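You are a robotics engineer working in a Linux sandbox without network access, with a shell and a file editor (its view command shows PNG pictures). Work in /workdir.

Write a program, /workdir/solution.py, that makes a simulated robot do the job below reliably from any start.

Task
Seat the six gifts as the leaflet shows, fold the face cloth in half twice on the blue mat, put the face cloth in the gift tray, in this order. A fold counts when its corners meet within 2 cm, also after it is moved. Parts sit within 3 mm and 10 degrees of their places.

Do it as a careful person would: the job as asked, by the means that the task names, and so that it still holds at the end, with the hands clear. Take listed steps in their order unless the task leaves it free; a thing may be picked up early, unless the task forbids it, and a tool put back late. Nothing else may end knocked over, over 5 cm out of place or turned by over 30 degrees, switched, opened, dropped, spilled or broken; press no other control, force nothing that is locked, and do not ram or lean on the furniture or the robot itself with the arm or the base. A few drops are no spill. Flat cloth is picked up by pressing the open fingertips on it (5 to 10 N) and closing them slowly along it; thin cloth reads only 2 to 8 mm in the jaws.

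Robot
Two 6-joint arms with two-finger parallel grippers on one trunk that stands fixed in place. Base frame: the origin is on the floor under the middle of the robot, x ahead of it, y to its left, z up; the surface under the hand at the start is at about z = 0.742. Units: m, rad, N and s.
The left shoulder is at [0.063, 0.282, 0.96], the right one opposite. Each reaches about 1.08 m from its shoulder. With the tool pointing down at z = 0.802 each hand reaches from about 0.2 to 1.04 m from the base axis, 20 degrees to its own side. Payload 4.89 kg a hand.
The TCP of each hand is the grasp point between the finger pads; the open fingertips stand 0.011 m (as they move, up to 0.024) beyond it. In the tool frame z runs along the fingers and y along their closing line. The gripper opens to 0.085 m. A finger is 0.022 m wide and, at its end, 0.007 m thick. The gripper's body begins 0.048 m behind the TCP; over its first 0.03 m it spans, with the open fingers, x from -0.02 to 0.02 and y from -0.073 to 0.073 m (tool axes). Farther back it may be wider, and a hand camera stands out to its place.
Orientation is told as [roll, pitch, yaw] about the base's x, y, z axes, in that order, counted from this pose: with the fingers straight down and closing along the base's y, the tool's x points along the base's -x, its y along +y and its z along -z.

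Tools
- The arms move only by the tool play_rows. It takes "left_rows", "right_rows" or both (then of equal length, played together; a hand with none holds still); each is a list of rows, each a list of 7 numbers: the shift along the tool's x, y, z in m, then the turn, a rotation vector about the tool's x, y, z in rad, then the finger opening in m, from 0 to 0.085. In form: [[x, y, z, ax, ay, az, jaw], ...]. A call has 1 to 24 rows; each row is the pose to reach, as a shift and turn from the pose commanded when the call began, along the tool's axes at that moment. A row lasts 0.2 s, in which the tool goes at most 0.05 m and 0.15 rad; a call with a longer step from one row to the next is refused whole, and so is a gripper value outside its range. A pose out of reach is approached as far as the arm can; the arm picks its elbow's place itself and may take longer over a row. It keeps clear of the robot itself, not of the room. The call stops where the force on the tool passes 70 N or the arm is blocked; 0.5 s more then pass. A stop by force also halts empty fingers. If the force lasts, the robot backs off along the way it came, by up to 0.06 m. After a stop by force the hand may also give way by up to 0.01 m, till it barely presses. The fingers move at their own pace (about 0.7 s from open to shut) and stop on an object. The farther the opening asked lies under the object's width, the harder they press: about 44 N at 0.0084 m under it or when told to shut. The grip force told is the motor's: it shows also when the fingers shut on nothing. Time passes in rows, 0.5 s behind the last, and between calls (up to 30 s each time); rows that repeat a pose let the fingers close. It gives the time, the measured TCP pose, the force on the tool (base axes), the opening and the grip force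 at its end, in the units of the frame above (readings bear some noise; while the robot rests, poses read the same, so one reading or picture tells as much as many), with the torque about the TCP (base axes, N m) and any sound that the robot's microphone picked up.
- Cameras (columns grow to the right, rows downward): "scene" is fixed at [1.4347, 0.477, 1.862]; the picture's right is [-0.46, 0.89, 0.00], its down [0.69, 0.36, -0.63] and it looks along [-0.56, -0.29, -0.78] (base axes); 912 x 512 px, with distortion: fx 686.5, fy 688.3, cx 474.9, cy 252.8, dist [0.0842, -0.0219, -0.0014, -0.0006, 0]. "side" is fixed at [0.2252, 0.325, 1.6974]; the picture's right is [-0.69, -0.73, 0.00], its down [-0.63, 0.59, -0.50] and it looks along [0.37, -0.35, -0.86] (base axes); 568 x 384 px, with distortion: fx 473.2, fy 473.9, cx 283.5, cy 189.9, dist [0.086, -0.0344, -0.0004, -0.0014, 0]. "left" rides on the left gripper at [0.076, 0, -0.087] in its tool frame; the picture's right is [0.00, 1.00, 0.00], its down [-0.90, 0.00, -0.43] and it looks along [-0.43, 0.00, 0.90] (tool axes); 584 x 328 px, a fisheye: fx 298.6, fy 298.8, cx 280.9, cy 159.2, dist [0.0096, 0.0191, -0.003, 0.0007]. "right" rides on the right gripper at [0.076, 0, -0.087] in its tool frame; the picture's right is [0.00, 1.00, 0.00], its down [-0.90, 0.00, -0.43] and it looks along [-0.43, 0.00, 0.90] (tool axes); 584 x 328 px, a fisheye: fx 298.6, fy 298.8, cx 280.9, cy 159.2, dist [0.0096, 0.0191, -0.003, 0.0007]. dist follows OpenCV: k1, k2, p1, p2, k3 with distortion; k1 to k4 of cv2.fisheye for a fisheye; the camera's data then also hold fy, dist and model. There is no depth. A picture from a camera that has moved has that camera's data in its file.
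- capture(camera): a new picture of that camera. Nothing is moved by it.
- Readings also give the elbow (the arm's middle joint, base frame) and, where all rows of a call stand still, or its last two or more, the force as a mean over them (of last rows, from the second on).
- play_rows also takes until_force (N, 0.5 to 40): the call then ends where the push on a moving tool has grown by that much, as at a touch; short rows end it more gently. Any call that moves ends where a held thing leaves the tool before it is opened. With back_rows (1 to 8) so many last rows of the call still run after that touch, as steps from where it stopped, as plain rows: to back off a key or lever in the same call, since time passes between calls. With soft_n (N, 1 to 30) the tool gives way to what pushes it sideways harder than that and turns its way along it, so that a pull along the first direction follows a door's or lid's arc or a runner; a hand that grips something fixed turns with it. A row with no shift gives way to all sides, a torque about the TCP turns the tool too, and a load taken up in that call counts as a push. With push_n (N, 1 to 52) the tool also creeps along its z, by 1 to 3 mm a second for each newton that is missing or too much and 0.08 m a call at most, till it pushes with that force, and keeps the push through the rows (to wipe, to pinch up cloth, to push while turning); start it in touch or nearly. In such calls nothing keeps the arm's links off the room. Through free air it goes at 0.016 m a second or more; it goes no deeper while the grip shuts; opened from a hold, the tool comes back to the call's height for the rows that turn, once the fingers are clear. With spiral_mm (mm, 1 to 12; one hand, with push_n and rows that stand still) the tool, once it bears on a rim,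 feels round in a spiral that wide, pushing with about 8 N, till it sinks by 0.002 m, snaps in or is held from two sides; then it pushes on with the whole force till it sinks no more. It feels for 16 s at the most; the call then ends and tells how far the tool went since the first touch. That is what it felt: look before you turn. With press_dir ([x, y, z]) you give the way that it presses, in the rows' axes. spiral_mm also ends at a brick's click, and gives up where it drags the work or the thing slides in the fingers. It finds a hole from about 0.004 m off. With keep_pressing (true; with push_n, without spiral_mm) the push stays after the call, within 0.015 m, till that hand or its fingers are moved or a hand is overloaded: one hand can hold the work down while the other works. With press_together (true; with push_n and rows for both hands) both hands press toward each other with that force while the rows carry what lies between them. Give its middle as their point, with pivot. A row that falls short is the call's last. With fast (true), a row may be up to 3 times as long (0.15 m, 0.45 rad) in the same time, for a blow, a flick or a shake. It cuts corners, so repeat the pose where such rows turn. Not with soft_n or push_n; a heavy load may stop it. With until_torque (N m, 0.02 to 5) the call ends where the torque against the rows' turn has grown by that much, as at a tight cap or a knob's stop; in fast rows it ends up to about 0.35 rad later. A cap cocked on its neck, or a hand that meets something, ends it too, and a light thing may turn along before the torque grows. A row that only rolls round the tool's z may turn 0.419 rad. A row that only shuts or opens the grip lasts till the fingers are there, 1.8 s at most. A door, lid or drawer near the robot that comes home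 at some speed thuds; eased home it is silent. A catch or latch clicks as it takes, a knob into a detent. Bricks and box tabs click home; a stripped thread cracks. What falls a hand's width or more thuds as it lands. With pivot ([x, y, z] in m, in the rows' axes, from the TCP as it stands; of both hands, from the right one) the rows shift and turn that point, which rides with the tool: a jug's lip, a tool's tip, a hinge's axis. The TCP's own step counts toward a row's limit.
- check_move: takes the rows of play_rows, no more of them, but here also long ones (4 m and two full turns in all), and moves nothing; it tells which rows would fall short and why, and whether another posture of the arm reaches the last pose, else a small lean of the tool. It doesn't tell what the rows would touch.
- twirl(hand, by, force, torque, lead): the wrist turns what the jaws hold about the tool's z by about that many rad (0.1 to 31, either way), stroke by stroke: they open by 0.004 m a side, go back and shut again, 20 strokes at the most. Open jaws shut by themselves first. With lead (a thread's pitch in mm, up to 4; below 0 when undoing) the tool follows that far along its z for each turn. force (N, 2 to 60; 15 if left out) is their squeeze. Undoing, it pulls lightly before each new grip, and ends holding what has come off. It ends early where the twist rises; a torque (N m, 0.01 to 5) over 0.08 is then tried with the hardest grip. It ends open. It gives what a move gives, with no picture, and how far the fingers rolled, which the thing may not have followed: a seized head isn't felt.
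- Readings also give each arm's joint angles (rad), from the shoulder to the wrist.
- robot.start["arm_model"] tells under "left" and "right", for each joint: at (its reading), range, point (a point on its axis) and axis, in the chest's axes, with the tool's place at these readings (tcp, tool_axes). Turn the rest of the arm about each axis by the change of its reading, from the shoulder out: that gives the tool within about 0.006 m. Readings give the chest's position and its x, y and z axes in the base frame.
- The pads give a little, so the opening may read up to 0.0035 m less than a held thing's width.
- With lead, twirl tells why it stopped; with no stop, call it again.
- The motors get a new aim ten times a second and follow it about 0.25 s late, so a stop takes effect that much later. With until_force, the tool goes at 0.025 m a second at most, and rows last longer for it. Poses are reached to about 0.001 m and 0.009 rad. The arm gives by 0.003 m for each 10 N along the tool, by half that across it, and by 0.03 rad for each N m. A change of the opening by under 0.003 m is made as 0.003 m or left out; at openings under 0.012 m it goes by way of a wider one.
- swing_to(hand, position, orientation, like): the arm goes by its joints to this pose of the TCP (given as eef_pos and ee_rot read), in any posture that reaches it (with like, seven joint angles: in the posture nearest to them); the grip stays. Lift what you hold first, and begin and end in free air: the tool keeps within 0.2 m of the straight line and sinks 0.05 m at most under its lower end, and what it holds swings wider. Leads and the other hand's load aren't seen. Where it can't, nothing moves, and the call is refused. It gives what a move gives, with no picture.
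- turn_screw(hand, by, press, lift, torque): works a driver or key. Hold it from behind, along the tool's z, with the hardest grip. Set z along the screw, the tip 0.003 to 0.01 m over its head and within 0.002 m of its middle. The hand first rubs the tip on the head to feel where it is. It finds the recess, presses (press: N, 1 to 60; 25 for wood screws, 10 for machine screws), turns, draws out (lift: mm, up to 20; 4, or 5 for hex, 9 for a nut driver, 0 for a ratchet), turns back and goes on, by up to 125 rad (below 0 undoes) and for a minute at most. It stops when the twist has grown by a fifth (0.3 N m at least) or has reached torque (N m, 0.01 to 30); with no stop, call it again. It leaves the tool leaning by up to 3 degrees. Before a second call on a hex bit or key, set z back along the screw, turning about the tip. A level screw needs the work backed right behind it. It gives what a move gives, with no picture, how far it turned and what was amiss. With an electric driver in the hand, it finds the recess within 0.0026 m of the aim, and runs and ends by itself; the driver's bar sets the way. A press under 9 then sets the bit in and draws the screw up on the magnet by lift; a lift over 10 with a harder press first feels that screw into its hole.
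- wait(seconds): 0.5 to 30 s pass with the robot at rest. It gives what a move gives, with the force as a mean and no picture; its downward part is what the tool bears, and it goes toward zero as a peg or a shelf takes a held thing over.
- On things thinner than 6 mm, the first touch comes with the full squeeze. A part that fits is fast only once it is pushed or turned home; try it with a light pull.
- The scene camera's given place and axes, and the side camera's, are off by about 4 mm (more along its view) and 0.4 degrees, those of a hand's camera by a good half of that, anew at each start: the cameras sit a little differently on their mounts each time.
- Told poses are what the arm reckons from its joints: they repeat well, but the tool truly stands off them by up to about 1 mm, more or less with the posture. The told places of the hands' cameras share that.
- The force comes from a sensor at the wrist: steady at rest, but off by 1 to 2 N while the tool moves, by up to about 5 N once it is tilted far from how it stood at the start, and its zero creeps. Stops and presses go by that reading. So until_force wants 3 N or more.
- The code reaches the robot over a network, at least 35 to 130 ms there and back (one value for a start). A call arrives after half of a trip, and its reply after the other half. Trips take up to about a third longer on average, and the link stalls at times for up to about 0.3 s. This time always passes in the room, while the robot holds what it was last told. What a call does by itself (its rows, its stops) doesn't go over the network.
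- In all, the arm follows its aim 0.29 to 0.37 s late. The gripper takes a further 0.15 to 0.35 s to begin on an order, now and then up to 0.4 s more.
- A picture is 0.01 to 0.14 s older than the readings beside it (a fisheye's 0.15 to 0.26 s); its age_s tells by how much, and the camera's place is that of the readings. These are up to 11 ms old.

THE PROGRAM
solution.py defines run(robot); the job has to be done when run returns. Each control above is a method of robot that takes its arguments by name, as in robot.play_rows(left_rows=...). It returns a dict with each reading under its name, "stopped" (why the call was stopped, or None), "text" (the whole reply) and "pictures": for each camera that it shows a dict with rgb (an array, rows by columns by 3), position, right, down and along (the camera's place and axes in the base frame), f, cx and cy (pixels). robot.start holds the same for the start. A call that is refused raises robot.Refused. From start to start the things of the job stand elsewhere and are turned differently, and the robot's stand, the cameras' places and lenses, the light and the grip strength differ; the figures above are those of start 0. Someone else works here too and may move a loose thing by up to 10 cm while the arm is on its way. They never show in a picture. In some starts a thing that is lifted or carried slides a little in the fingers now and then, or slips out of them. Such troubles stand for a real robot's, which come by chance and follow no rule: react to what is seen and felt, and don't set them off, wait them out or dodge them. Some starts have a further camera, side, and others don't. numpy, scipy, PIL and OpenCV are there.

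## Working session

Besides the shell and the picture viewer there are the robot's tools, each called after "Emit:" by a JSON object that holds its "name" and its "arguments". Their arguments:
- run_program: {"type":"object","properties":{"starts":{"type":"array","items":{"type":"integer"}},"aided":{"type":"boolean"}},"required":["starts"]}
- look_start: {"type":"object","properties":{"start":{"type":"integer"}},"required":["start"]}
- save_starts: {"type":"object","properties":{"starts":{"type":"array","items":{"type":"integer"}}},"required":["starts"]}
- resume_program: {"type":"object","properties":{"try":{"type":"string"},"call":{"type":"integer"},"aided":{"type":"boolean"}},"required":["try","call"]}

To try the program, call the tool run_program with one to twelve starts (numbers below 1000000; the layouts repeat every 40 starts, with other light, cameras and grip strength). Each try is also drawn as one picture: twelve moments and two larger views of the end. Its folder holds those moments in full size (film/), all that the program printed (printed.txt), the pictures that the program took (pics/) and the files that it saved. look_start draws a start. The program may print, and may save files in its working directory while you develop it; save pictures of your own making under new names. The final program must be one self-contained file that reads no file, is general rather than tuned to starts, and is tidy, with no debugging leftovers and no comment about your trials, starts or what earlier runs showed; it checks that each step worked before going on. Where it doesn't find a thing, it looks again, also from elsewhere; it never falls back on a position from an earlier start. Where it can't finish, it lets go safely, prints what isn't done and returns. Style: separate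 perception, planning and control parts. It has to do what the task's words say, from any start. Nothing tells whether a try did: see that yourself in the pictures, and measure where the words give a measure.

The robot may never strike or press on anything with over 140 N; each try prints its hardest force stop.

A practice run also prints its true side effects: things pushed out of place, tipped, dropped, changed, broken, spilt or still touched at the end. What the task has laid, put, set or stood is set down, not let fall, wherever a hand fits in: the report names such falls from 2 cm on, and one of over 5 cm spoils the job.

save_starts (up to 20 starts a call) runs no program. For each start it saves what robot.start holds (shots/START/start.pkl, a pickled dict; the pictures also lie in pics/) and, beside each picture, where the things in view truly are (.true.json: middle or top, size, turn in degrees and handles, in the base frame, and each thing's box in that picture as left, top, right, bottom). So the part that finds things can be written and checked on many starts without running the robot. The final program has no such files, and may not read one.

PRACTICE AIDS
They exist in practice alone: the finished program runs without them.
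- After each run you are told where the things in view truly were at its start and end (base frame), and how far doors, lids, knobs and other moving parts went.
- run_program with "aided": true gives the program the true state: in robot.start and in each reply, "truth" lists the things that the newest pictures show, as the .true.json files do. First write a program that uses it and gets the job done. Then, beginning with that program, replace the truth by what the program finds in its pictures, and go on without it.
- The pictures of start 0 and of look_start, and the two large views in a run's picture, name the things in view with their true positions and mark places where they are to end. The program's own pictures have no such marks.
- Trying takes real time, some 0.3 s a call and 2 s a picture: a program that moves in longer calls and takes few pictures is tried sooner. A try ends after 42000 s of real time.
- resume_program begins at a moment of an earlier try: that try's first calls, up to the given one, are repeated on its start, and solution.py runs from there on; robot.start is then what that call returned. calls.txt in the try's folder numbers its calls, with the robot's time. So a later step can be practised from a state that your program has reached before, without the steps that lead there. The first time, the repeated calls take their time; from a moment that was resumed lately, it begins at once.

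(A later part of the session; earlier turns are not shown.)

```bash
cd /workdir && cat src/20_see.py
```

```text
# ======================================================================================
# Perception
# ======================================================================================

# Chroma is (log red/green, log blue/green). Pictures are balanced so that the mat has this one.
MAT_CHROMA = np.array([-0.23, 0.19])

# Each colour: hue and its tolerance in degrees, least and most saturation, least and most
# log brightness over the mat's.
COLOURS = {
    "mat": (140, 25, 0.16, 0.45, -0.9, 0.4),
    "purple": (62, 22, 0.22, 0.9, -1.0, 1.0),
    "cream": (290, 45, 0.07, 0.35, -0.1, 2.0),
    "pink": (12, 24, 0.17, 0.75, -1.0, 2.0),
    "white": (0, 180, -1.0, 0.18, -0.1, 2.0),
    "silver": (0, 180, -1.0, 0.18, -0.3, 2.0),
    "green": (218, 28, 0.2, 3.0, -0.8, 2.0),
    "red": (4, 22, 0.5, 3.0, -1.0, 2.0),
    "yellow": (285, 25, 0.3, 3.0, -1.0, 2.0),
    "azure": (155, 18, 0.46, 3.0, -0.8, 2.0),
    "navy": (113, 25, 0.14, 3.0, -1.8, 0.6),
    "mint": (228, 28, 0.09, 0.36, -0.5, 2.0),
    "deep green": (222, 28, 0.36, 3.0, -1.5, 2.0),
    "metal": (0, 180, -1.0, 3.0, -3.0, 0.35),
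}

# Mixes of red, green and blue that are higher on a colour than on what may lie around it.
CONTRASTS = {
    "purple": (0, -1, 1), "silver": (0, 1, -1), "white": (0.25, 0, 0.25), "green": (-0.5, 1, -0.5),
    "red": (0.5, -0.5, 0), "yellow": (0.25, 0.25, -0.5), "azure": (-0.7, 0.2, 0.5),
    "cream": (0.6, 0, -0.25),
}


class View:
    """A picture with its camera's model and its balanced colours."""

    def __init__(self, picture, balance=None, mount=None, opening=None):
        self.picture = picture
        self.origin = np.array(picture["position"], float)
        self.axes = np.array([picture[k] for k in ("right", "down", "along")], float)
        self.mount = np.zeros(6) if mount is None else mount
        self.rgb = np.asarray(picture["rgb"], np.float32)
        logs = np.log(cv2.GaussianBlur(self.rgb, (0, 0), 0.7) + 4)
        tone = np.dstack([logs[..., 0] - logs[..., 1], logs[..., 2] - logs[..., 1], logs.mean(-1)])
        self.balance = self._balance(tone, balance)
        self.tone = (tone - self.balance).astype(np.float32)
        self.clear = np.ones(tone.shape[:2], np.float32)
        if opening is not None:
            self._hide_fingers(opening)
        self._masks = {}

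    @staticmethod
    def _cast(pixels):
        """The balance with which most of a picture is grey and, if it shows, much of it is the mat."""
        bins = np.arange(-1, 1, 0.02)
        grey, mat = (ndimage.gaussian_filter(np.histogram2d(*(pixels[:, :2] - chroma).T, bins)[0], 2)
                     for chroma in (0, MAT_CHROMA))
        cell = np.unravel_index(np.argmax(grey * (mat + 0.002 * mat.max())), grey.shape)
        return np.array([*bins[list(cell)] + 0.01, 4.65])

    def _balance(self, tone, earlier):
        pixels = tone[::3, ::3].reshape(-1, 3)
        guess = self._cast(pixels) if earlier is None else earlier
        centre = guess[:2] + MAT_CHROMA
        for radius in (0.13, 0.1, 0.08):
            near = pixels[norm(pixels[:, :2] - centre[:2]) < radius]
            if len(near) < 0.02 * len(pixels):
                return guess
            centre = np.median(near, 0)
        return centre - [*MAT_CHROMA, 0.0]

    def _hide_fingers(self, opening):
        tool = self.axes.T @ CAMERA_AXES
        half, tip = opening / 2, finger_reach(opening)
        pad = [(x, y, z) for x in (-0.0125, 0.013) for y, z in (
            (half - 0.001, tip + 0.002), (half + 0.01, tip + 0.002), (half + 0.016, -0.02),
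            (half - 0.001, -0.02))]
        link = [(x, y, z) for x in (-0.014, 0.016) for y, z in (
            (half, tip - 0.04), (half + 0.022, tip - 0.04), (0.072, -0.06), (0.012, -0.06))]
        for part, side in itertools.product((pad, link), (1, -1)):
            corners = self.origin + (np.array(part) * [1, side, 1] - CAMERA_PLACE) @ tool.T
            hull = cv2.convexHull(self.project(corners).astype(np.int32))
            cv2.fillConvexPoly(self.clear, hull, 0.0)

    def project(self, points, mount=None):
        """The pixels at which points of the base frame appear."""
        mount = self.mount if mount is None else mount
        seen = (np.asarray(points, float) - self.origin) @ self.axes.T - mount[:3]
        x, y, z = np.moveaxis(seen + np.cross(seen, mount[3:]), -1, 0)
        lens = self.picture
        k = list(lens.get("dist", ())) + [0.0] * 5
        if lens.get("model") == "fisheye":
            off_axis = np.maximum(np.hypot(x, y), 1e-9)
            angle = np.minimum(np.arctan2(off_axis, z), 1.6)
            t = angle ** 2
            scale = angle * (1 + t * (k[0] + t * (k[1] + t * (k[2] + t * k[3])))) / off_axis
            u, v = x * scale, y * scale
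        else:
            a, b = np.clip(np.stack([x, y]) / np.maximum(z, 1e-3), -3, 3)
            t = np.minimum(a * a + b * b, 2.0)
            scale = 1 + t * (k[0] + t * (k[1] + t * k[4]))
            u = a * scale + 2 * k[2] * a * b + k[3] * (t + 2 * a * a)
            v = b * scale + 2 * k[3] * a * b + k[2] * (t + 2 * b * b)
        return np.stack([lens["f"] * u + lens["cx"], lens.get("fy", lens["f"]) * v + lens["cy"]], -1)

    def mask(self, colour):
        """Where the picture has this colour; "seen" is all that the fingers leave clear."""
        if colour == "seen":
            return self.clear
        if colour not in self._masks:
            hue, spread, pale, vivid, dark, bright = COLOURS[colour]
            u, v, level = np.moveaxis(self.tone, -1, 0)
            strength = np.hypot(u, v)
            match = ((np.abs(wrap(np.arctan2(v, u) - np.radians(hue))) <= np.radians(spread))
                     & (strength > pale) & (strength < vivid) & (level > dark) & (level < bright))
            if colour == "pink":  # in bright light its red is cut off, and only its blue tinge tells
                match |= (self.rgb[..., 0] > 243) & (self.rgb[..., 1] < 247) & (u > 0.02) & (v > 0.04)
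            self._masks[colour] = self.clear * match
        return self._masks[colour]

    def shade(self):
        return np.log(self.rgb @ np.float32([0.25, 0.6, 0.15]) + 4)

    def contrast(self, colour):
        red, blue, level = self.balance
        gains = np.exp((red + blue) / 3 - level - np.array([red, 0.0, blue]))
        return self.rgb @ np.float32(gains * CONTRASTS[colour])


def sample(image, pixels):
    pixels = pixels.astype(np.float32)
    return cv2.remap(image, pixels[..., 0], pixels[..., 1], cv2.INTER_LINEAR)


class Chart:
    """A grid on a level plane, onto which pictures are drawn as if seen from straight above."""

    def __init__(self, pose, size, cell):
        self.pose, self.cell = np.asarray(pose, float), cell
        self.half = np.round(np.asarray(size) / 2 / cell).astype(int)
        columns, rows = (np.arange(2 * h + 1) for h in self.half)
        self.points = self.place(np.stack(np.meshgrid(columns, rows), -1))

    def place(self, cells):
        return to_world(self.pose, (np.asarray(cells) - self.half) * self.cell)

    def cells(self, points):
        return to_local(self.pose, points) / self.cell + self.half

    def index(self, points):
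        """The rows and columns of the cells that are nearest to points."""
        cells = np.clip(self.cells(points) + 0.5, 0, 2 * self.half).astype(int)
        return cells[..., 1], cells[..., 0]

    def draw(self, view, colours, z):
        pixels = view.project(at_height(self.points, z))
        return {colour: sample(view.mask(colour), pixels) for colour in colours}

    def cover(self, layer, polygon, angle):
        """For each cell: the layer's sum under the polygon put there, as an area."""
        corners = turned(polygon, angle - self.pose[2]) / self.cell
        reach = np.ceil(np.abs(corners).max(0)).astype(int)
        fine = np.zeros(4 * (2 * reach[::-1] + 1), np.float32)
        cv2.fillConvexPoly(fine, np.round((corners + reach) * 4 + 1.5).astype(np.int32), 1.0)
        kernel = cv2.resize(fine, None, fx=0.25, fy=0.25, interpolation=cv2.INTER_AREA)
        kernel *= area(polygon) / kernel.sum()
        return cv2.filter2D(layer, -1, kernel, borderType=cv2.BORDER_CONSTANT)

    def best(self, score, angles):
        """The pose with the highest score, where score(angle) rates every cell."""
        found = []
        for angle in angles:
            _, top, _, cell = cv2.minMaxLoc(score(angle))
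            found.append((top, np.array([*self.place(cell), angle])))
        return max(found, key=lambda f: f[0])

    def search(self, score, period, step):
        if not period:
            return self.best(score, [0.0])
        _, pose = self.best(score, np.arange(0, period, step))
        return self.best(score, pose[2] + np.linspace(-0.8, 0.8, 9) * step)


def area(polygon):
    return cv2.contourArea(np.asarray(polygon, np.float32))


def find_mat(views):
    chart = Chart((0.75, 0.0, 0.0), (1.5, 2.0), 0.005)
    layers = [chart.draw(view, ("mat", "seen"), TABLE) for view in views]
    blue, seen = (np.max([layer[k] for layer in layers], 0) for k in ("mat", "seen"))
    votes = 1.6 * blue - 0.6 * seen
    score, pose = chart.search(lambda a: chart.cover(votes, centred_box(MAT), a), np.pi, 0.05)
    return pose if score > 0.3 * MAT.prod() else None


def find_tray(view, mat, earlier=None):
    """A score from 0 to 1 and the tray's rough pose, turned about as it was earlier."""
    chart = Chart(mat, MAT + 0.2, 0.003)
    layer = chart.draw(view, ("purple", "cream", "mat"), INSERT_TOP)
    insert, compartment = box(*INSERT), box(*COMPARTMENT)

    def score(angle):
        if earlier is not None and np.cos(angle - earlier[2]) < 0:
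            return np.zeros_like(layer["mat"])
        purple = chart.cover(layer["purple"] - layer["mat"], insert, angle) / area(insert)
        cream = chart.cover(layer["cream"] - layer["mat"], compartment, angle) / area(compartment)
        return purple * (0.75 + 0.25 * cream)

    return chart.search(score, 2 * np.pi, 0.1)


def leaflet_side(views, mat):
    """At which long side of the mat the leaflet stands: 1 for the mat's +y, or -1."""
    rim, outward = along_outline(box(-0.5, 0.5, 0, 1), 0.1)
    spots = np.stack([rim - 0.04 * outward, rim + 0.04 * outward])
    flat, z = spots * [LEAFLET_WIDTH, LEAFLET_DEPTH], TABLE + spots[..., 1] * LEAFLET_HEIGHT
    guesses = list(itertools.product((1, -1), np.arange(-0.2, 0.21, 0.015),
                                     np.arange(-0.01, 0.051, 0.01), np.arange(-0.09, 0.091, 0.03)))
    points = np.array([
        at_height(to_world(mat, side * to_world(np.array([x, MAT[1] / 2 + gap, twist]), flat)), z)
        for side, x, gap, twist in guesses])
    scores = np.zeros(len(guesses))
    for view in views:
        pixels = view.project(points).reshape(len(guesses), -1, 2)
        paper = view.mask("white") * np.clip(view.tone[..., 2], 0, 0.6)
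        bright, seen = (sample(image, pixels).reshape(len(guesses), 2, -1)
                        for image in (paper, view.clear))
        scores += (np.clip(bright[:, 0] - bright[:, 1], -0.2, 0.2) * seen.min(1)).mean(1)
    return guesses[scores.argmax()][0]


def top_outline(gift, margin=0.0):
    if not gift.period:
        return disc(gift.width + 2 * margin)
    return centred_box(np.array([gift.width, gift.length]) + 2 * margin)


def band_outline(gift, band):
    _, width, start, end = band
    return box(-width / 2, width / 2, start, end) if gift.period else disc(width)


def find_gift(view, gift, chart, foot, allowed):
    """Match the colours of the gift's top; gives a score from 0 to 1 and the pose."""
    own = {band[0] for band in gift.bands}
    layer = chart.draw(view, own | {"seen"}, foot + gift.height)
    alike = np.max([layer[colour] for colour in own] + [0.6 * (1 - layer["seen"])], 0)
    inner, outer = top_outline(gift, 0.003), top_outline(gift, 0.011)

    def score(angle):
        shares = [chart.cover(layer[band[0]], band_outline(gift, band), angle)
                  / area(band_outline(gift, band)) for band in gift.bands]
        around = chart.cover(alike, outer, angle) - chart.cover(alike, inner, angle)
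        inside = np.prod(np.clip(shares, 0, 1), 0) ** (1 / len(shares))
        return np.float32(allowed * inside * (1 - around / (area(outer) - area(inner))))

    return chart.search(score, gift.period, 0.2)


Edge = namedtuple("Edge", "points normals z colour")


def trace_edge(view, edge, pose, span):
    """Look for a modelled edge along its normals.

    Gives the pixels found, the normals in the picture, which points are in view and which of
    those show an edge.
    """
    steps = np.linspace(-span, span, 2 * int(span / 0.00025) + 1)
    lines = edge.points[:, None] + edge.normals[:, None] * steps[:, None]
    pixels = view.project(at_height(to_world(pose, lines), edge.z))
    fall = -ndimage.gaussian_filter1d(sample(view.contrast(edge.colour), pixels), 2.5, order=1)
    peak = np.clip(fall.argmax(1), 1, len(steps) - 2)
    rows = np.arange(len(peak))
    before, top, after = (fall[rows, peak + k] for k in (-1, 0, 1))
    across = (pixels[rows, peak + 1] - pixels[rows, peak - 1]) / 2
    fraction = np.clip((after - before) / np.maximum(2 * (2 * top - before - after), 1e-9), -1, 1)
    in_view = sample(view.clear, pixels).min(1) > 0.99
    found = pixels[rows, peak] + fraction[:, None] * across
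    return found, unit(across), in_view, in_view & (top > 0.012)


def fit_edges(shots, pose, spans, fit_mount=False):
    """Refine a pose, and if asked the camera's mount, so that modelled edges meet those seen.

    shots are pairs of a view and an edge. Gives the pose, the mount, and for each shot how many
    points agree with the fit and how many are in view.
    """
    guess = np.concatenate([pose, shots[0][0].mount])
    doubt = np.array([0.02, 0.02, 0.3] + [0.0015] * 3 + [0.002] * 3)[:9 if fit_mount else 3]
    change = np.zeros(len(doubt))

    def state(change):
        return guess + np.pad(change * doubt, (0, 9 - len(doubt)))

    def misses(change):
        q = state(change)
        return [((view.project(at_height(to_world(q, edge.points), edge.z), q[3:]) - found)
                 * across).sum(1)[shown]
                for (view, edge), (found, across, _, shown) in zip(shots, traces)]

    def costs(change):
        miss, scale = np.concatenate(misses(change)), span / 0.0025
        return np.concatenate([np.sign(miss) * scale * np.log1p((miss / scale) ** 2) ** 0.5, change])

    for span in spans:
        for view, _ in shots:
            view.mount = state(change)[3:]
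        traces = [trace_edge(view, edge, state(change), span) for view, edge in shots]
        change = least_squares(costs, change, max_nfev=30).x
    counts = [((np.abs(miss) < 1.3).sum(), trace[2].sum())
              for miss, trace in zip(misses(change), traces)]
    return state(change)[:3], state(change)[3:], np.array(counts)


def tray_shots(view, tray):
    """The insert's outline (its inner side's foot, if that shows) and the tray's far rims."""
    camera, shots = to_local(tray, view.origin), []
    for outline, colour, top in ((box(*INSERT), "purple", INSERT_TOP),
                                 (centred_box(TRAY), "cream", TRAY_RIM)):
        points, normals = along_outline(outline, 0.004, 0.004)
        facing = ((camera - points) * normals).sum(1) > 0
        for outward in ((0, -1), (1, 0), (0, 1), (-1, 0)):
            side = (normals @ outward > 0.5) & ~(facing & (colour == "cream"))
            z = TRAY_FLOOR if outward == (0, 1) and facing[side].any() else top
            shots.append((view, Edge(points[side], normals[side], z, colour)))
    return [(view, edge) for view, edge in shots if len(edge.points)]


def measure_tray(view, tray):
    """The tray's exact pose from a close view, or None if it is not about where it was."""
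    shots = tray_shots(view, tray)
    pose, _, counts = fit_edges(shots, tray, (0.008, 0.004, 0.002))
    ends = np.array([abs(edge.normals[0, 0]) > 0.5 for _, edge in shots])
    chart = Chart(pose, (0.4, 0.5), 0.003)
    purple = chart.draw(view, ["purple"], INSERT_TOP)["purple"]
    x, y = np.moveaxis(to_local(pose, chart.points), -1, 0)
    stray = (np.abs(x) > INSERT[1] + 0.006) | (y < INSERT[2] - 0.006) | (y > INSERT[3] + 0.025)
    agrees = all(agreeing >= max(10, 0.35 * in_view)
                 for agreeing, in_view in (counts[ends].sum(0), counts[~ends].sum(0)))
    return pose if agrees and purple[stray].sum() < 0.1 * purple.sum() else None


def gift_edges(gift, pose, foot, camera):
    """The edges of a gift's top, less those whose side shows behind them."""
    edges, top = [], foot + gift.height
    for band in gift.bands:
        points, normals = along_outline(band_outline(gift, band), 0.0015, 0.002 * bool(gift.period))
        slant = ((to_local(pose, camera) - points) * normals).sum(1) / (camera[2] - top)
        inner = box_distance(np.zeros(3), (gift.width, gift.length), points + 0.002 * normals) < 0
        keep = (slant < 0.05) | (inner & bool(gift.period))
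        edges.append(Edge(points[keep], normals[keep], top, band[0]))
    return edges


def measure_gift(view, gift, spot):
    """The gift's exact spot from a close view, or None if its top does not show there."""
    edges = gift_edges(gift, spot.pose, spot.foot, view.origin)
    pose, _, counts = fit_edges([(view, edge) for edge in edges], spot.pose, (0.005, 0.003, 0.002))
    agreeing, in_view = counts.sum(0)
    return Spot(pose, spot.foot) if agreeing > max(10, 0.3 * in_view) else None


def sits_in(views, gift, pocket):
    """Whether a gift is down in its pocket; views from two sides also tell its height."""
    chart = Chart(pocket.pose, (0.13, 0.13), 0.001)
    rows, offsets = [(0, 0, 0.05)], [0.0]
    rim = at_height(to_world(pocket.pose, along_outline(top_outline(gift), 0.005)[0]), pocket.foot + gift.height)
    shown = [sample(view.clear, view.project(rim)[None]).mean() for view in views]
    for view in itertools.compress(views, np.array(shown) > min(0.9, max(shown, default=1) - 0.01)):
        score, _ = find_gift(view, gift, chart, pocket.foot, norm(chart.points - pocket.pose[:2]) < 0.004)
        spot = measure_gift(view, gift, pocket) if score > 0.2 else None
        if spot is None:
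            continue
        if gift.period and abs(wrap(spot.pose[2] - pocket.pose[2], gift.period)) > np.radians(8):
            return False
        ray = at_height(spot.pose, pocket.foot + gift.height) - view.origin
        rows += [(1, 0, -ray[0] / ray[2]), (0, 1, -ray[1] / ray[2])]
        offsets += list(spot.pose[:2] - pocket.pose[:2])
    miss = np.linalg.lstsq(np.array(rows), np.array(offsets), rcond=None)[0]
    return len(rows) > 1 and norm(miss[:2]) < 0.0027 and miss[2] < 0.004


def spot_gift(view, gift, chart, tray):
    """A score from 0 to 1 and the likeliest spot of a gift that stands on the table."""
    score, pose = find_gift(view, gift, chart, TABLE, box_distance(tray, TRAY, chart.points) > 0)
    return score, Spot(pose, TABLE)
```

```bash
cd /workdir && cat src/22_see_lie.py src/25_see_cloth.py
```

```text
# Points on a gift's surface with their normals, their colours and whether they are on its lid, and
# points on its edges with the edge's way and the normals of the two faces that meet there.
Skin = namedtuple("Skin", "points normals colours lid edges ways faces")
QUARTER_TURNS = Rotation.create_group("O").as_matrix().round()


def gift_size(gift):
    return np.array([gift.width, gift.length, gift.height])


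def gift_skin(gift):
    spacing, top, seam = np.cbrt(gift_size(gift).prod()) / 6, gift.height / 2, 0.13 * gift.height
    outline = top_outline(gift) if gift.period else top_outline(gift)[::2]
    rim, outward = along_outline(outline, spacing)
    grid = Chart(np.zeros(3), gift_size(gift)[:2], spacing).points.reshape(-1, 2)
    face = grid[(((grid[:, None] - rim) * outward).sum(-1) < -0.001).all(1)]
    outward, levels = at_height(outward), np.linspace(-0.8, 0.8, 5) * top
    points = np.vstack([at_height(face, top), at_height(face, -top)] + [at_height(rim, z) for z in levels])
    normals = np.vstack([[UP] * len(face), [-UP] * len(face)] + [outward] * len(levels))
    edges = [(at_height(point, z), np.cross(UP, out), (out, out if z == seam else np.sign(z) * UP))
             for z in (top, -top, seam)[:2 if gift.period else 3] for point, out in zip(rim, outward)]
    if gift.period:
        edges += [(at_height(corner, z), UP, at_height(np.diag(np.sign(corner)))) for corner in outline for z in levels]
    edges, ways, faces = map(np.array, zip(*edges))
    _, cap_width, cap_start, _ = gift.bands[0]
    lid = np.int8(points[:, 1] > cap_start if gift.period else points[:, 2] > seam)
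    colours = np.array(gift.coat, object)[lid]
    for colour, width, start, end in gift.bands:
        inside = (np.abs(face[:, 0]) < width / 2) & (face[:, 1] > start) & (face[:, 1] < end)
        colours[:len(face)][inside & (colour in ("white", "silver"))] = colour
    for spots in (points, edges):
        spots[spots[:, 1] > cap_start, 0] *= cap_width / gift.width
    return Skin(points, normals, colours, lid, edges, ways, faces)


class Sighting:
    """What one view shows of a gift's colours and of edges, drawn on a chart."""

    HEIGHT = TABLE + 0.03

    def __init__(self, view, chart, skin):
        self.chart, self.skin, self.origin = chart, skin, view.origin
        names, self.layer_of = np.unique(skin.colours, return_inverse=True)
        layers = chart.draw(view, [*names, "seen", "mat", "white"], self.HEIGHT)
        self.seen = cv2.erode(layers["seen"], np.ones((3, 3)))
        self.colours = {name: 0.4 * layers[name] if name == "metal"
                        else self._standing_out(layers[name] * (1 - layers["mat"])) for name in names}
        self.plain = cv2.GaussianBlur(layers["white"], (0, 0), 0.008 / chart.cell)
        self.layers = np.array([cv2.GaussianBlur(self.colours[name], (0, 0), 1.0) for name in names])
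        logs = sample(np.log(view.rgb + 12), view.project(at_height(chart.points, self.HEIGHT)))
        across, down = (ndimage.gaussian_filter(logs, (0.8, 0.8, 0), order) for order in ((0, 1, 0), (1, 0, 0)))
        grain = ((across + 1j * down) ** 2).mean(-1)
        self.grain = self.seen * grain / (np.abs(grain) + 0.025 ** 2)

    def _standing_out(self, mask):
        """A colour counts the less, the more of it lies around."""
        size = (2 * int(0.05 / self.chart.cell) + 1,) * 2
        around = cv2.blur(mask, size) / (cv2.blur(self.seen, size) + 0.01)
        return mask * np.clip(1.5 - 2 * around, 0, 1)

    def hints(self, gift):
        """Where the gift may be: at its colours or, if it has none, where edges run all ways."""
        if "metal" not in gift.coat:
            return sum(self.colours[colour] for colour in gift.coat if colour != "white")
        edges, straight = (ndimage.gaussian_filter(image, 0.012 / self.chart.cell)
                           for image in (np.abs(self.grain), self.grain ** 2 / (np.abs(self.grain) + 1e-9)))
        return (edges - np.abs(straight)) * self.plain

    def _cells(self, centres, axes, points):
        rays = (centres - self.origin)[:, None] + points @ axes.transpose(0, 2, 1)
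        rays /= rays[..., 2:]
        return self.chart.index(self.origin[:2] + rays[..., :2] * (self.HEIGHT - self.origin[2])), rays

    def rate(self, centres, axes):
        """For many lies of the gift: how well its colours, that of its lid and its edges agree."""
        skin = self.skin
        toward = unit(np.einsum("ni,nij->nj", self.origin - centres, axes))
        facing = np.maximum(toward @ skin.normals.T - 0.07, 0)
        cells, _ = self._cells(centres, axes, skin.points)
        agreeing = self.layers[(self.layer_of, *cells)] * facing
        cells, rays = self._cells(centres, axes, skin.edges)
        ways = skin.ways @ axes.transpose(0, 2, 1)
        ways = (ways - ways[..., 2:] * rays)[..., :2] @ (np.array([1, 1j]) * np.exp(-1j * self.chart.pose[2]))
        shown = np.abs(ways) * np.clip(10 * np.einsum("ni,kfi->nkf", toward, skin.faces).max(-1) - 0.5, 0, 1)
        edged = -(self.grain[cells] * np.conj(ways) / (ways + 1e-9)).real
        return agreeing.sum(1) / facing.sum(1), agreeing @ skin.lid / (facing @ skin.lid + 1), (edged * shown).sum(1) / shown.sum(1)


def find_lie(views, gift, chart, ground, allowed):
    """A score from 0 to 1 and the lie of a gift on a chart, however it has fallen.

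    Many guesses each climb toward a better score, and the worse ones are dropped by and by.
    """
    skin, random = gift_skin(gift), np.random.default_rng(0)
    sightings = [Sighting(view, chart, skin) for view in views]
    votes = ndimage.gaussian_filter(sum(sighting.hints(gift) for sighting in sightings), 0.008 / chart.cell)
    votes = np.float64(allowed * votes + 1e-6) / np.max(allowed * votes + 1e-6)

    def rated(centres, axes):
        spots = skin.edges[::2] @ axes.transpose(0, 2, 1)
        low, high = (ground[(slice(None), *chart.index(centres[:, None] + spots))] - spots[..., 2]).max(-1)
        centres[:, 2] = np.clip(centres[:, 2], low - 0.001, high + 0.001)
        coloured, lidded, edged = np.mean([sighting.rate(centres, axes) for sighting in sightings], 0)
        if "metal" in gift.coat:
            scores = (0.25 * coloured + 0.75 * edged) * np.minimum(1.1 * votes[chart.index(centres)], 1)
        else:
            scores = 0.6 * np.minimum(coloured, 4 * lidded) + 0.4 * edged
        return scores * allowed[chart.index(centres)] + 0.01 * axes[:, 2, 2], centres, axes

    def guesses(count):
        places = random.choice(chart.points.reshape(-1, 2), count, p=votes.ravel() ** 3 / (votes ** 3).sum())
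        spins = spin(random.uniform(0, 2 * np.pi, count))
        return at_height(places, TABLE + random.uniform(0, 0.08, count)), spins @ random.choice(QUARTER_TURNS, count)

    scores, centres, axes = map(np.concatenate, zip(*(rated(*guesses(1000)) for _ in range(8))))
    for kept, step in zip(np.geomspace(500, 8, 36).astype(int), np.geomspace(0.004, 0.0004, 36)):
        parents = np.argsort(-scores)[:kept].repeat(1000 // kept)
        steps = step * random.lognormal(0, 0.6, (len(parents), 1)) * (np.diff(parents, prepend=-1) == 0)[:, None]
        shifts, turns = random.normal(size=(2, len(parents), 3)) * steps
        tried = Rotation.from_rotvec(turns / 0.02).as_matrix() @ axes[parents]
        flipped = steps[:, 0] > 2 * step
        tried[flipped], shifts[flipped] = axes[parents[flipped]] @ random.choice(QUARTER_TURNS, flipped.sum()), 0
        scores, centres, axes = rated(centres[parents] + shifts, tried)
        best = scores.reshape(kept, -1).argmax(1) + np.arange(kept) * (1000 // kept)
        scores, centres, axes = scores[best], centres[best], axes[best]
    return scores.max(), Lie(centres[scores.argmax()], levelled(gift, axes[scores.argmax()]))


def levelled(gift, axes):
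    """A gift's axes, made level if it about rests on a face; a round gift's x axis is always level."""
    if not gift.period:
        axes = axes @ spin(heading(axes[2]) + np.pi / 2)
    k = np.abs(axes[2]).argmax()
    tilt = np.cross(axes[:, k] * np.sign(axes[2, k]), UP)
    return Rotation.from_rotvec(tilt).as_matrix() @ axes if norm(tilt) < 0.1 else axes


# A corner: where it is, the heading of its bisector, half its angle, how likely it is one of the
# cloth's own, and whether it is a right angle that may lie on other layers.
Corner = namedtuple("Corner", "point inward half likeness upper")
# The cloth's outline, the outline's convex corners, and all corners that may be the cloth's own.
Cloth = namedtuple("Cloth", "outline tips corners")
# At a folded corner: where the outermost hems meet, and where those of the top layer meet.
Hems = namedtuple("Hems", "outer top")


def cloth_outline(view, mat, z=TABLE + 0.004):
    """The cloth's outline, counterclockwise in steps of 1 mm, and whether all of it is in view."""
    chart = Chart(mat, MAT + 0.36, 0.0015)
    layer = chart.draw(view, ("pink", "seen"), z)
    pink = cv2.GaussianBlur(layer["pink"], (0, 0), 1.0) > 0.5
    labels, count = ndimage.label(pink)
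    near = box_distance(mat, MAT, chart.points) < 0
    sizes = np.bincount(labels[near & pink], minlength=count + 1) * chart.cell ** 2
    if sizes.max() < 0.001:
        return None, False
    blob = np.uint8(labels == sizes.argmax())
    whole = layer["seen"][cv2.dilate(blob, np.ones((7, 7), np.uint8)) > 0].min() > 0.5
    contour = max(cv2.findContours(blob, cv2.RETR_EXTERNAL, cv2.CHAIN_APPROX_NONE)[0], key=len)
    ring = ndimage.gaussian_filter1d(chart.place(contour[::-1, 0]), 1.2, axis=0, mode="wrap")
    ring = np.vstack([ring, ring[:1]])
    way = np.concatenate([[0], np.cumsum(norm(np.diff(ring, axis=0)))])
    return np.stack([np.interp(np.arange(0, way[-1], 0.001), way, c) for c in ring.T], 1), whole


def outline_tips(outline):
    """The outline's convex corners, each where the straight bits on its two sides meet."""
    back, ahead = (unit(np.roll(outline, k, 0) - outline) for k in (18, -18))
    angles = np.arctan2((leftward(ahead) * back).sum(1), (ahead * back).sum(1)) % (2 * np.pi)
    found = []
    for k in np.nonzero((angles == ndimage.minimum_filter1d(angles, 31, mode="wrap")) & (angles < 2.3))[0]:
        a, b = (outline[(k + side * np.arange(6, 34)) % len(outline)] for side in (-1, 1))
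        ways = [unit(bit[14:].mean(0) - bit[:14].mean(0)) for bit in (a, b)]
        run = np.linalg.lstsq(np.stack([ways[0], -ways[1]], 1), b.mean(0) - a.mean(0), rcond=None)[0][0]
        point = a.mean(0) + run * ways[0]
        angle = np.arccos(np.clip(unit(a[24] - outline[k]) @ unit(b[24] - outline[k]), -1, 1))
        found.append(Corner(point if norm(outline - point).min() < 0.006 else outline[k],
                            heading(a[24] + b[24] - 2 * outline[k]), angle / 2,
                            np.interp(angle, (1, 2), (0.9, 0.35)), False))
    return found


def top_corners(view, outline, z):
    """Right angles between two straight hems, each of which is brighter than what lies under it."""
    low, high = outline.min(0), outline.max(0)
    chart = Chart((*(low + high) / 2, 0.0), high - low + 0.03, 0.0015)
    pixels = view.project(at_height(chart.points, z))
    shade = cv2.GaussianBlur(sample(view.shade(), pixels), (0, 0), 0.7)
    pink, cells = sample(view.mask("pink"), pixels), chart.cells(chart.points)
    rough = np.maximum(np.tanh(ndimage.gaussian_gradient_magnitude(shade, 1.1) / 0.024) ** 2, 1 - pink)
    ray, inside = box(0.006, 0.055, -0.0008, 0.0008), box(0.008, 0.035, 0.008, 0.035)
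    angles, leaving, arriving, smooth = np.radians(np.arange(0, 360, 5)), [], [], []
    for angle in angles:
        inward = leftward(direction(angle))
        under, hem, deep = (sample(shade, cells + k * inward) for k in (-2, 2, 7))
        step = np.maximum(np.tanh((hem - under) / 0.05), 1 - sample(pink, cells - 2 * inward))
        ramp = (deep - hem) / np.clip(np.abs(hem - under) / 2, 0.03, 0.1)
        edge = np.float32(step * sample(pink, cells + 3 * inward) / (1 + ramp ** 2))
        leaving.append(chart.cover(edge, ray, angle) / area(ray))
        arriving.append(chart.cover(edge, ray, angle + np.pi) / area(ray))
        smooth.append(1 - 0.7 * chart.cover(np.float32(rough), inside, angle) / area(inside))
    second = np.max([np.roll(arriving, 18 + k, 0) * (1 - 0.02 * k * k) for k in range(-3, 4)], 0)
    scores = np.sqrt(np.abs(np.array(leaving) * second)) * smooth
    best = scores.max(0)
    peaks = (best == ndimage.maximum_filter(best, 21)) & (best > 0.68)
    return [Corner(point, angle + np.pi / 4, np.pi / 4, np.interp(score, (0.66, 0.95), (0, 0.9)), True)
            for point, angle, score in zip(chart.points[peaks], angles[scores.argmax(0)[peaks]], best[peaks])]


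def describe_cloth(view, outline, z):
    """The cloth's corners can be told only once it lies at least a third open."""
    ends, share = outline_tips(outline), area(outline) / CLOTH ** 2
    if share < 0.33:
        return Cloth(outline, ends, [])
    corners = top_corners(view, outline, z + 0.004)
    for tip in ends:
        same = [k for k, corner in enumerate(corners) if norm(corner.point - tip.point) < 0.012]
        for k in same:
            corners[k] = corners[k]._replace(likeness=max(corners[k].likeness, tip.likeness), upper=share < 0.7)
        corners += [] if same else [tip._replace(upper=share < 0.6 and tip.half > 0.7)]
    return Cloth(outline, ends, corners)


def open_square(cloth):
    """The four corners, counterclockwise, if the cloth lies open with none turned in; else None."""
    quads = [np.array([tip.point for tip in four]) for four in itertools.combinations(cloth.tips, 4)]
    quad = max(quads, key=area, default=None)
    if quad is None or area(cloth.outline) < 0.9 * CLOTH ** 2:
        return None
    sides, diagonals = norm(quad - np.roll(quad, 1, 0)), norm(quad[:2] - quad[2:])
    return quad if np.abs(sides - CLOTH).max() < 0.025 and np.ptp(diagonals) < 0.05 else None


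def unevenness(outline, quad):
    """How far an open cloth is from a smooth square: by its sides, its diagonals or dents in its hems."""
    ends = np.roll(quad, -1, 0)
    dents = ((outline[:, None] - quad) * leftward(unit(ends - quad))).sum(-1).min(1)
    dents -= ndimage.median_filter(dents, 81, mode="wrap")
    return max(CLOTH + 0.004 - norm(ends - quad).min(), np.ptp(norm(quad[:2] - quad[2:])) / 2, 2.5 * dents.max())


def fitted_quad(outline, expected):
    """The four corners of a folded cloth in the order of those expected, or None if its shape differs."""
    rough = cv2.boxPoints(cv2.minAreaRect(np.float32(outline)))
    rough = rough[norm((expected - expected.mean(0))[:, None] - (rough - rough.mean(0))).argmin(1)]
    lines = []
    for a, b in zip(rough, np.roll(rough, -1, 0)):
        along, across = to_local(np.array([*(a + b) / 2, heading(b - a)]), outline).T
        near = outline[(np.abs(along) < 0.4 * norm(b - a)) & (np.abs(across) < 0.03)]
        if len(near) < 40:
            return None
        line = cv2.fitLine(np.float32(near), cv2.DIST_L1, 0, 1e-4, 1e-3).ravel()
        lines.append([*leftward(line[:2]), -leftward(line[:2]) @ line[2:]])
    crossings = np.cross(np.roll(lines, 1, 0), lines)
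    quad = crossings[:, :2] / crossings[:, 2:]
    lengths = [norm(corners[:, None] - corners) for corners in (quad, expected)]
    return quad if np.abs(lengths[0] - lengths[1]).max() < 0.035 else None


def hem_lines(view, image, corner, along, across, runs, depths, least):
    """From outside in, a point and the way of each edge across which an image changes by so much a mm."""
    slopes, steps = np.linspace(-0.35, 0.35, 15), np.arange(*depths, 0.0004)
    ways = along + slopes[:, None] * across
    middles = corner[:2] + np.mean(runs) * along + steps[:, None] * across
    points = middles + (np.linspace(-0.5, 0.5, 30)[:, None, None] * np.ptp(runs) * ways)[:, :, None]
    values = sample(image, view.project(at_height(points, corner[2])).reshape(-1, len(steps), 2))
    rise = ndimage.gaussian_filter1d(values.reshape(points.shape[:-1]), 1.3, order=1) / 0.4
    rise = np.abs(np.median(rise, 0))
    peaks, _ = find_peaks(rise.max(0), prominence=min(least, 0.6 * rise.max()))
    return [(middles[peak], unit(ways[rise[:, peak].argmax()])) for peak in peaks]


def measure_corner(view, corner, inward):
    """The hems at a corner of the folded cloth, from a view straight above it; or None."""
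    sides = direction(inward + np.array([-1, 1]) * np.pi / 4)

    def meeting(image, which, near, *window):
        lines = [hem_lines(view, image, at_height(near, corner[2]), *ways, *window) for ways in (sides, sides[::-1])]
        if not all(lines):
            return near, None
        (a, a_way), (b, b_way) = (found[which] for found in lines)
        return a + a_way * (leftward(b_way) @ (b - a)) / (leftward(b_way) @ a_way), np.array([a, b])

    pink, shade = cv2.GaussianBlur(view.mask("pink"), (0, 0), 1.0), view.shade()
    rough, hems = meeting(pink, 0, corner, (0.03, 0.06), (-0.025, 0.025), np.inf)
    if hems is None or sample(view.clear, view.project(at_height(hems, corner[2]))[None]).min() < 1:
        return None
    outer, _ = meeting(pink, 0, rough, (0.005, 0.027), (-0.01, 0.01), np.inf)
    edges = shade + 0.3 * pink
    top, _ = meeting(edges, -1, outer, (0.03, 0.055), (-0.01, 0.04), 0.055)
    top, _ = meeting(edges, -1, top, (0.004, 0.024), (-0.01, 0.01), 0.055)
    return Hems(outer, top)


def lies_as_before(view, outline, point):
    """Whether, around a point, a close view shows cloth just where the outline has it."""
    chart = Chart((*point[:2], 0.0), (0.2, 0.2), 0.002)
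    layer = chart.draw(view, ("pink", "seen"), TABLE + 0.004)
    inside = cv2.fillPoly(np.zeros(layer["pink"].shape, np.uint8), [np.int32(chart.cells(outline) + 0.5)], 1)
    depth = np.maximum(ndimage.distance_transform_edt(inside), ndimage.distance_transform_edt(1 - inside))
    wrong = (depth * chart.cell > 0.016) & (layer["seen"] > 0.5) & ((layer["pink"] > 0.5) != inside)
    return wrong.sum() * chart.cell ** 2 < 0.0015
```

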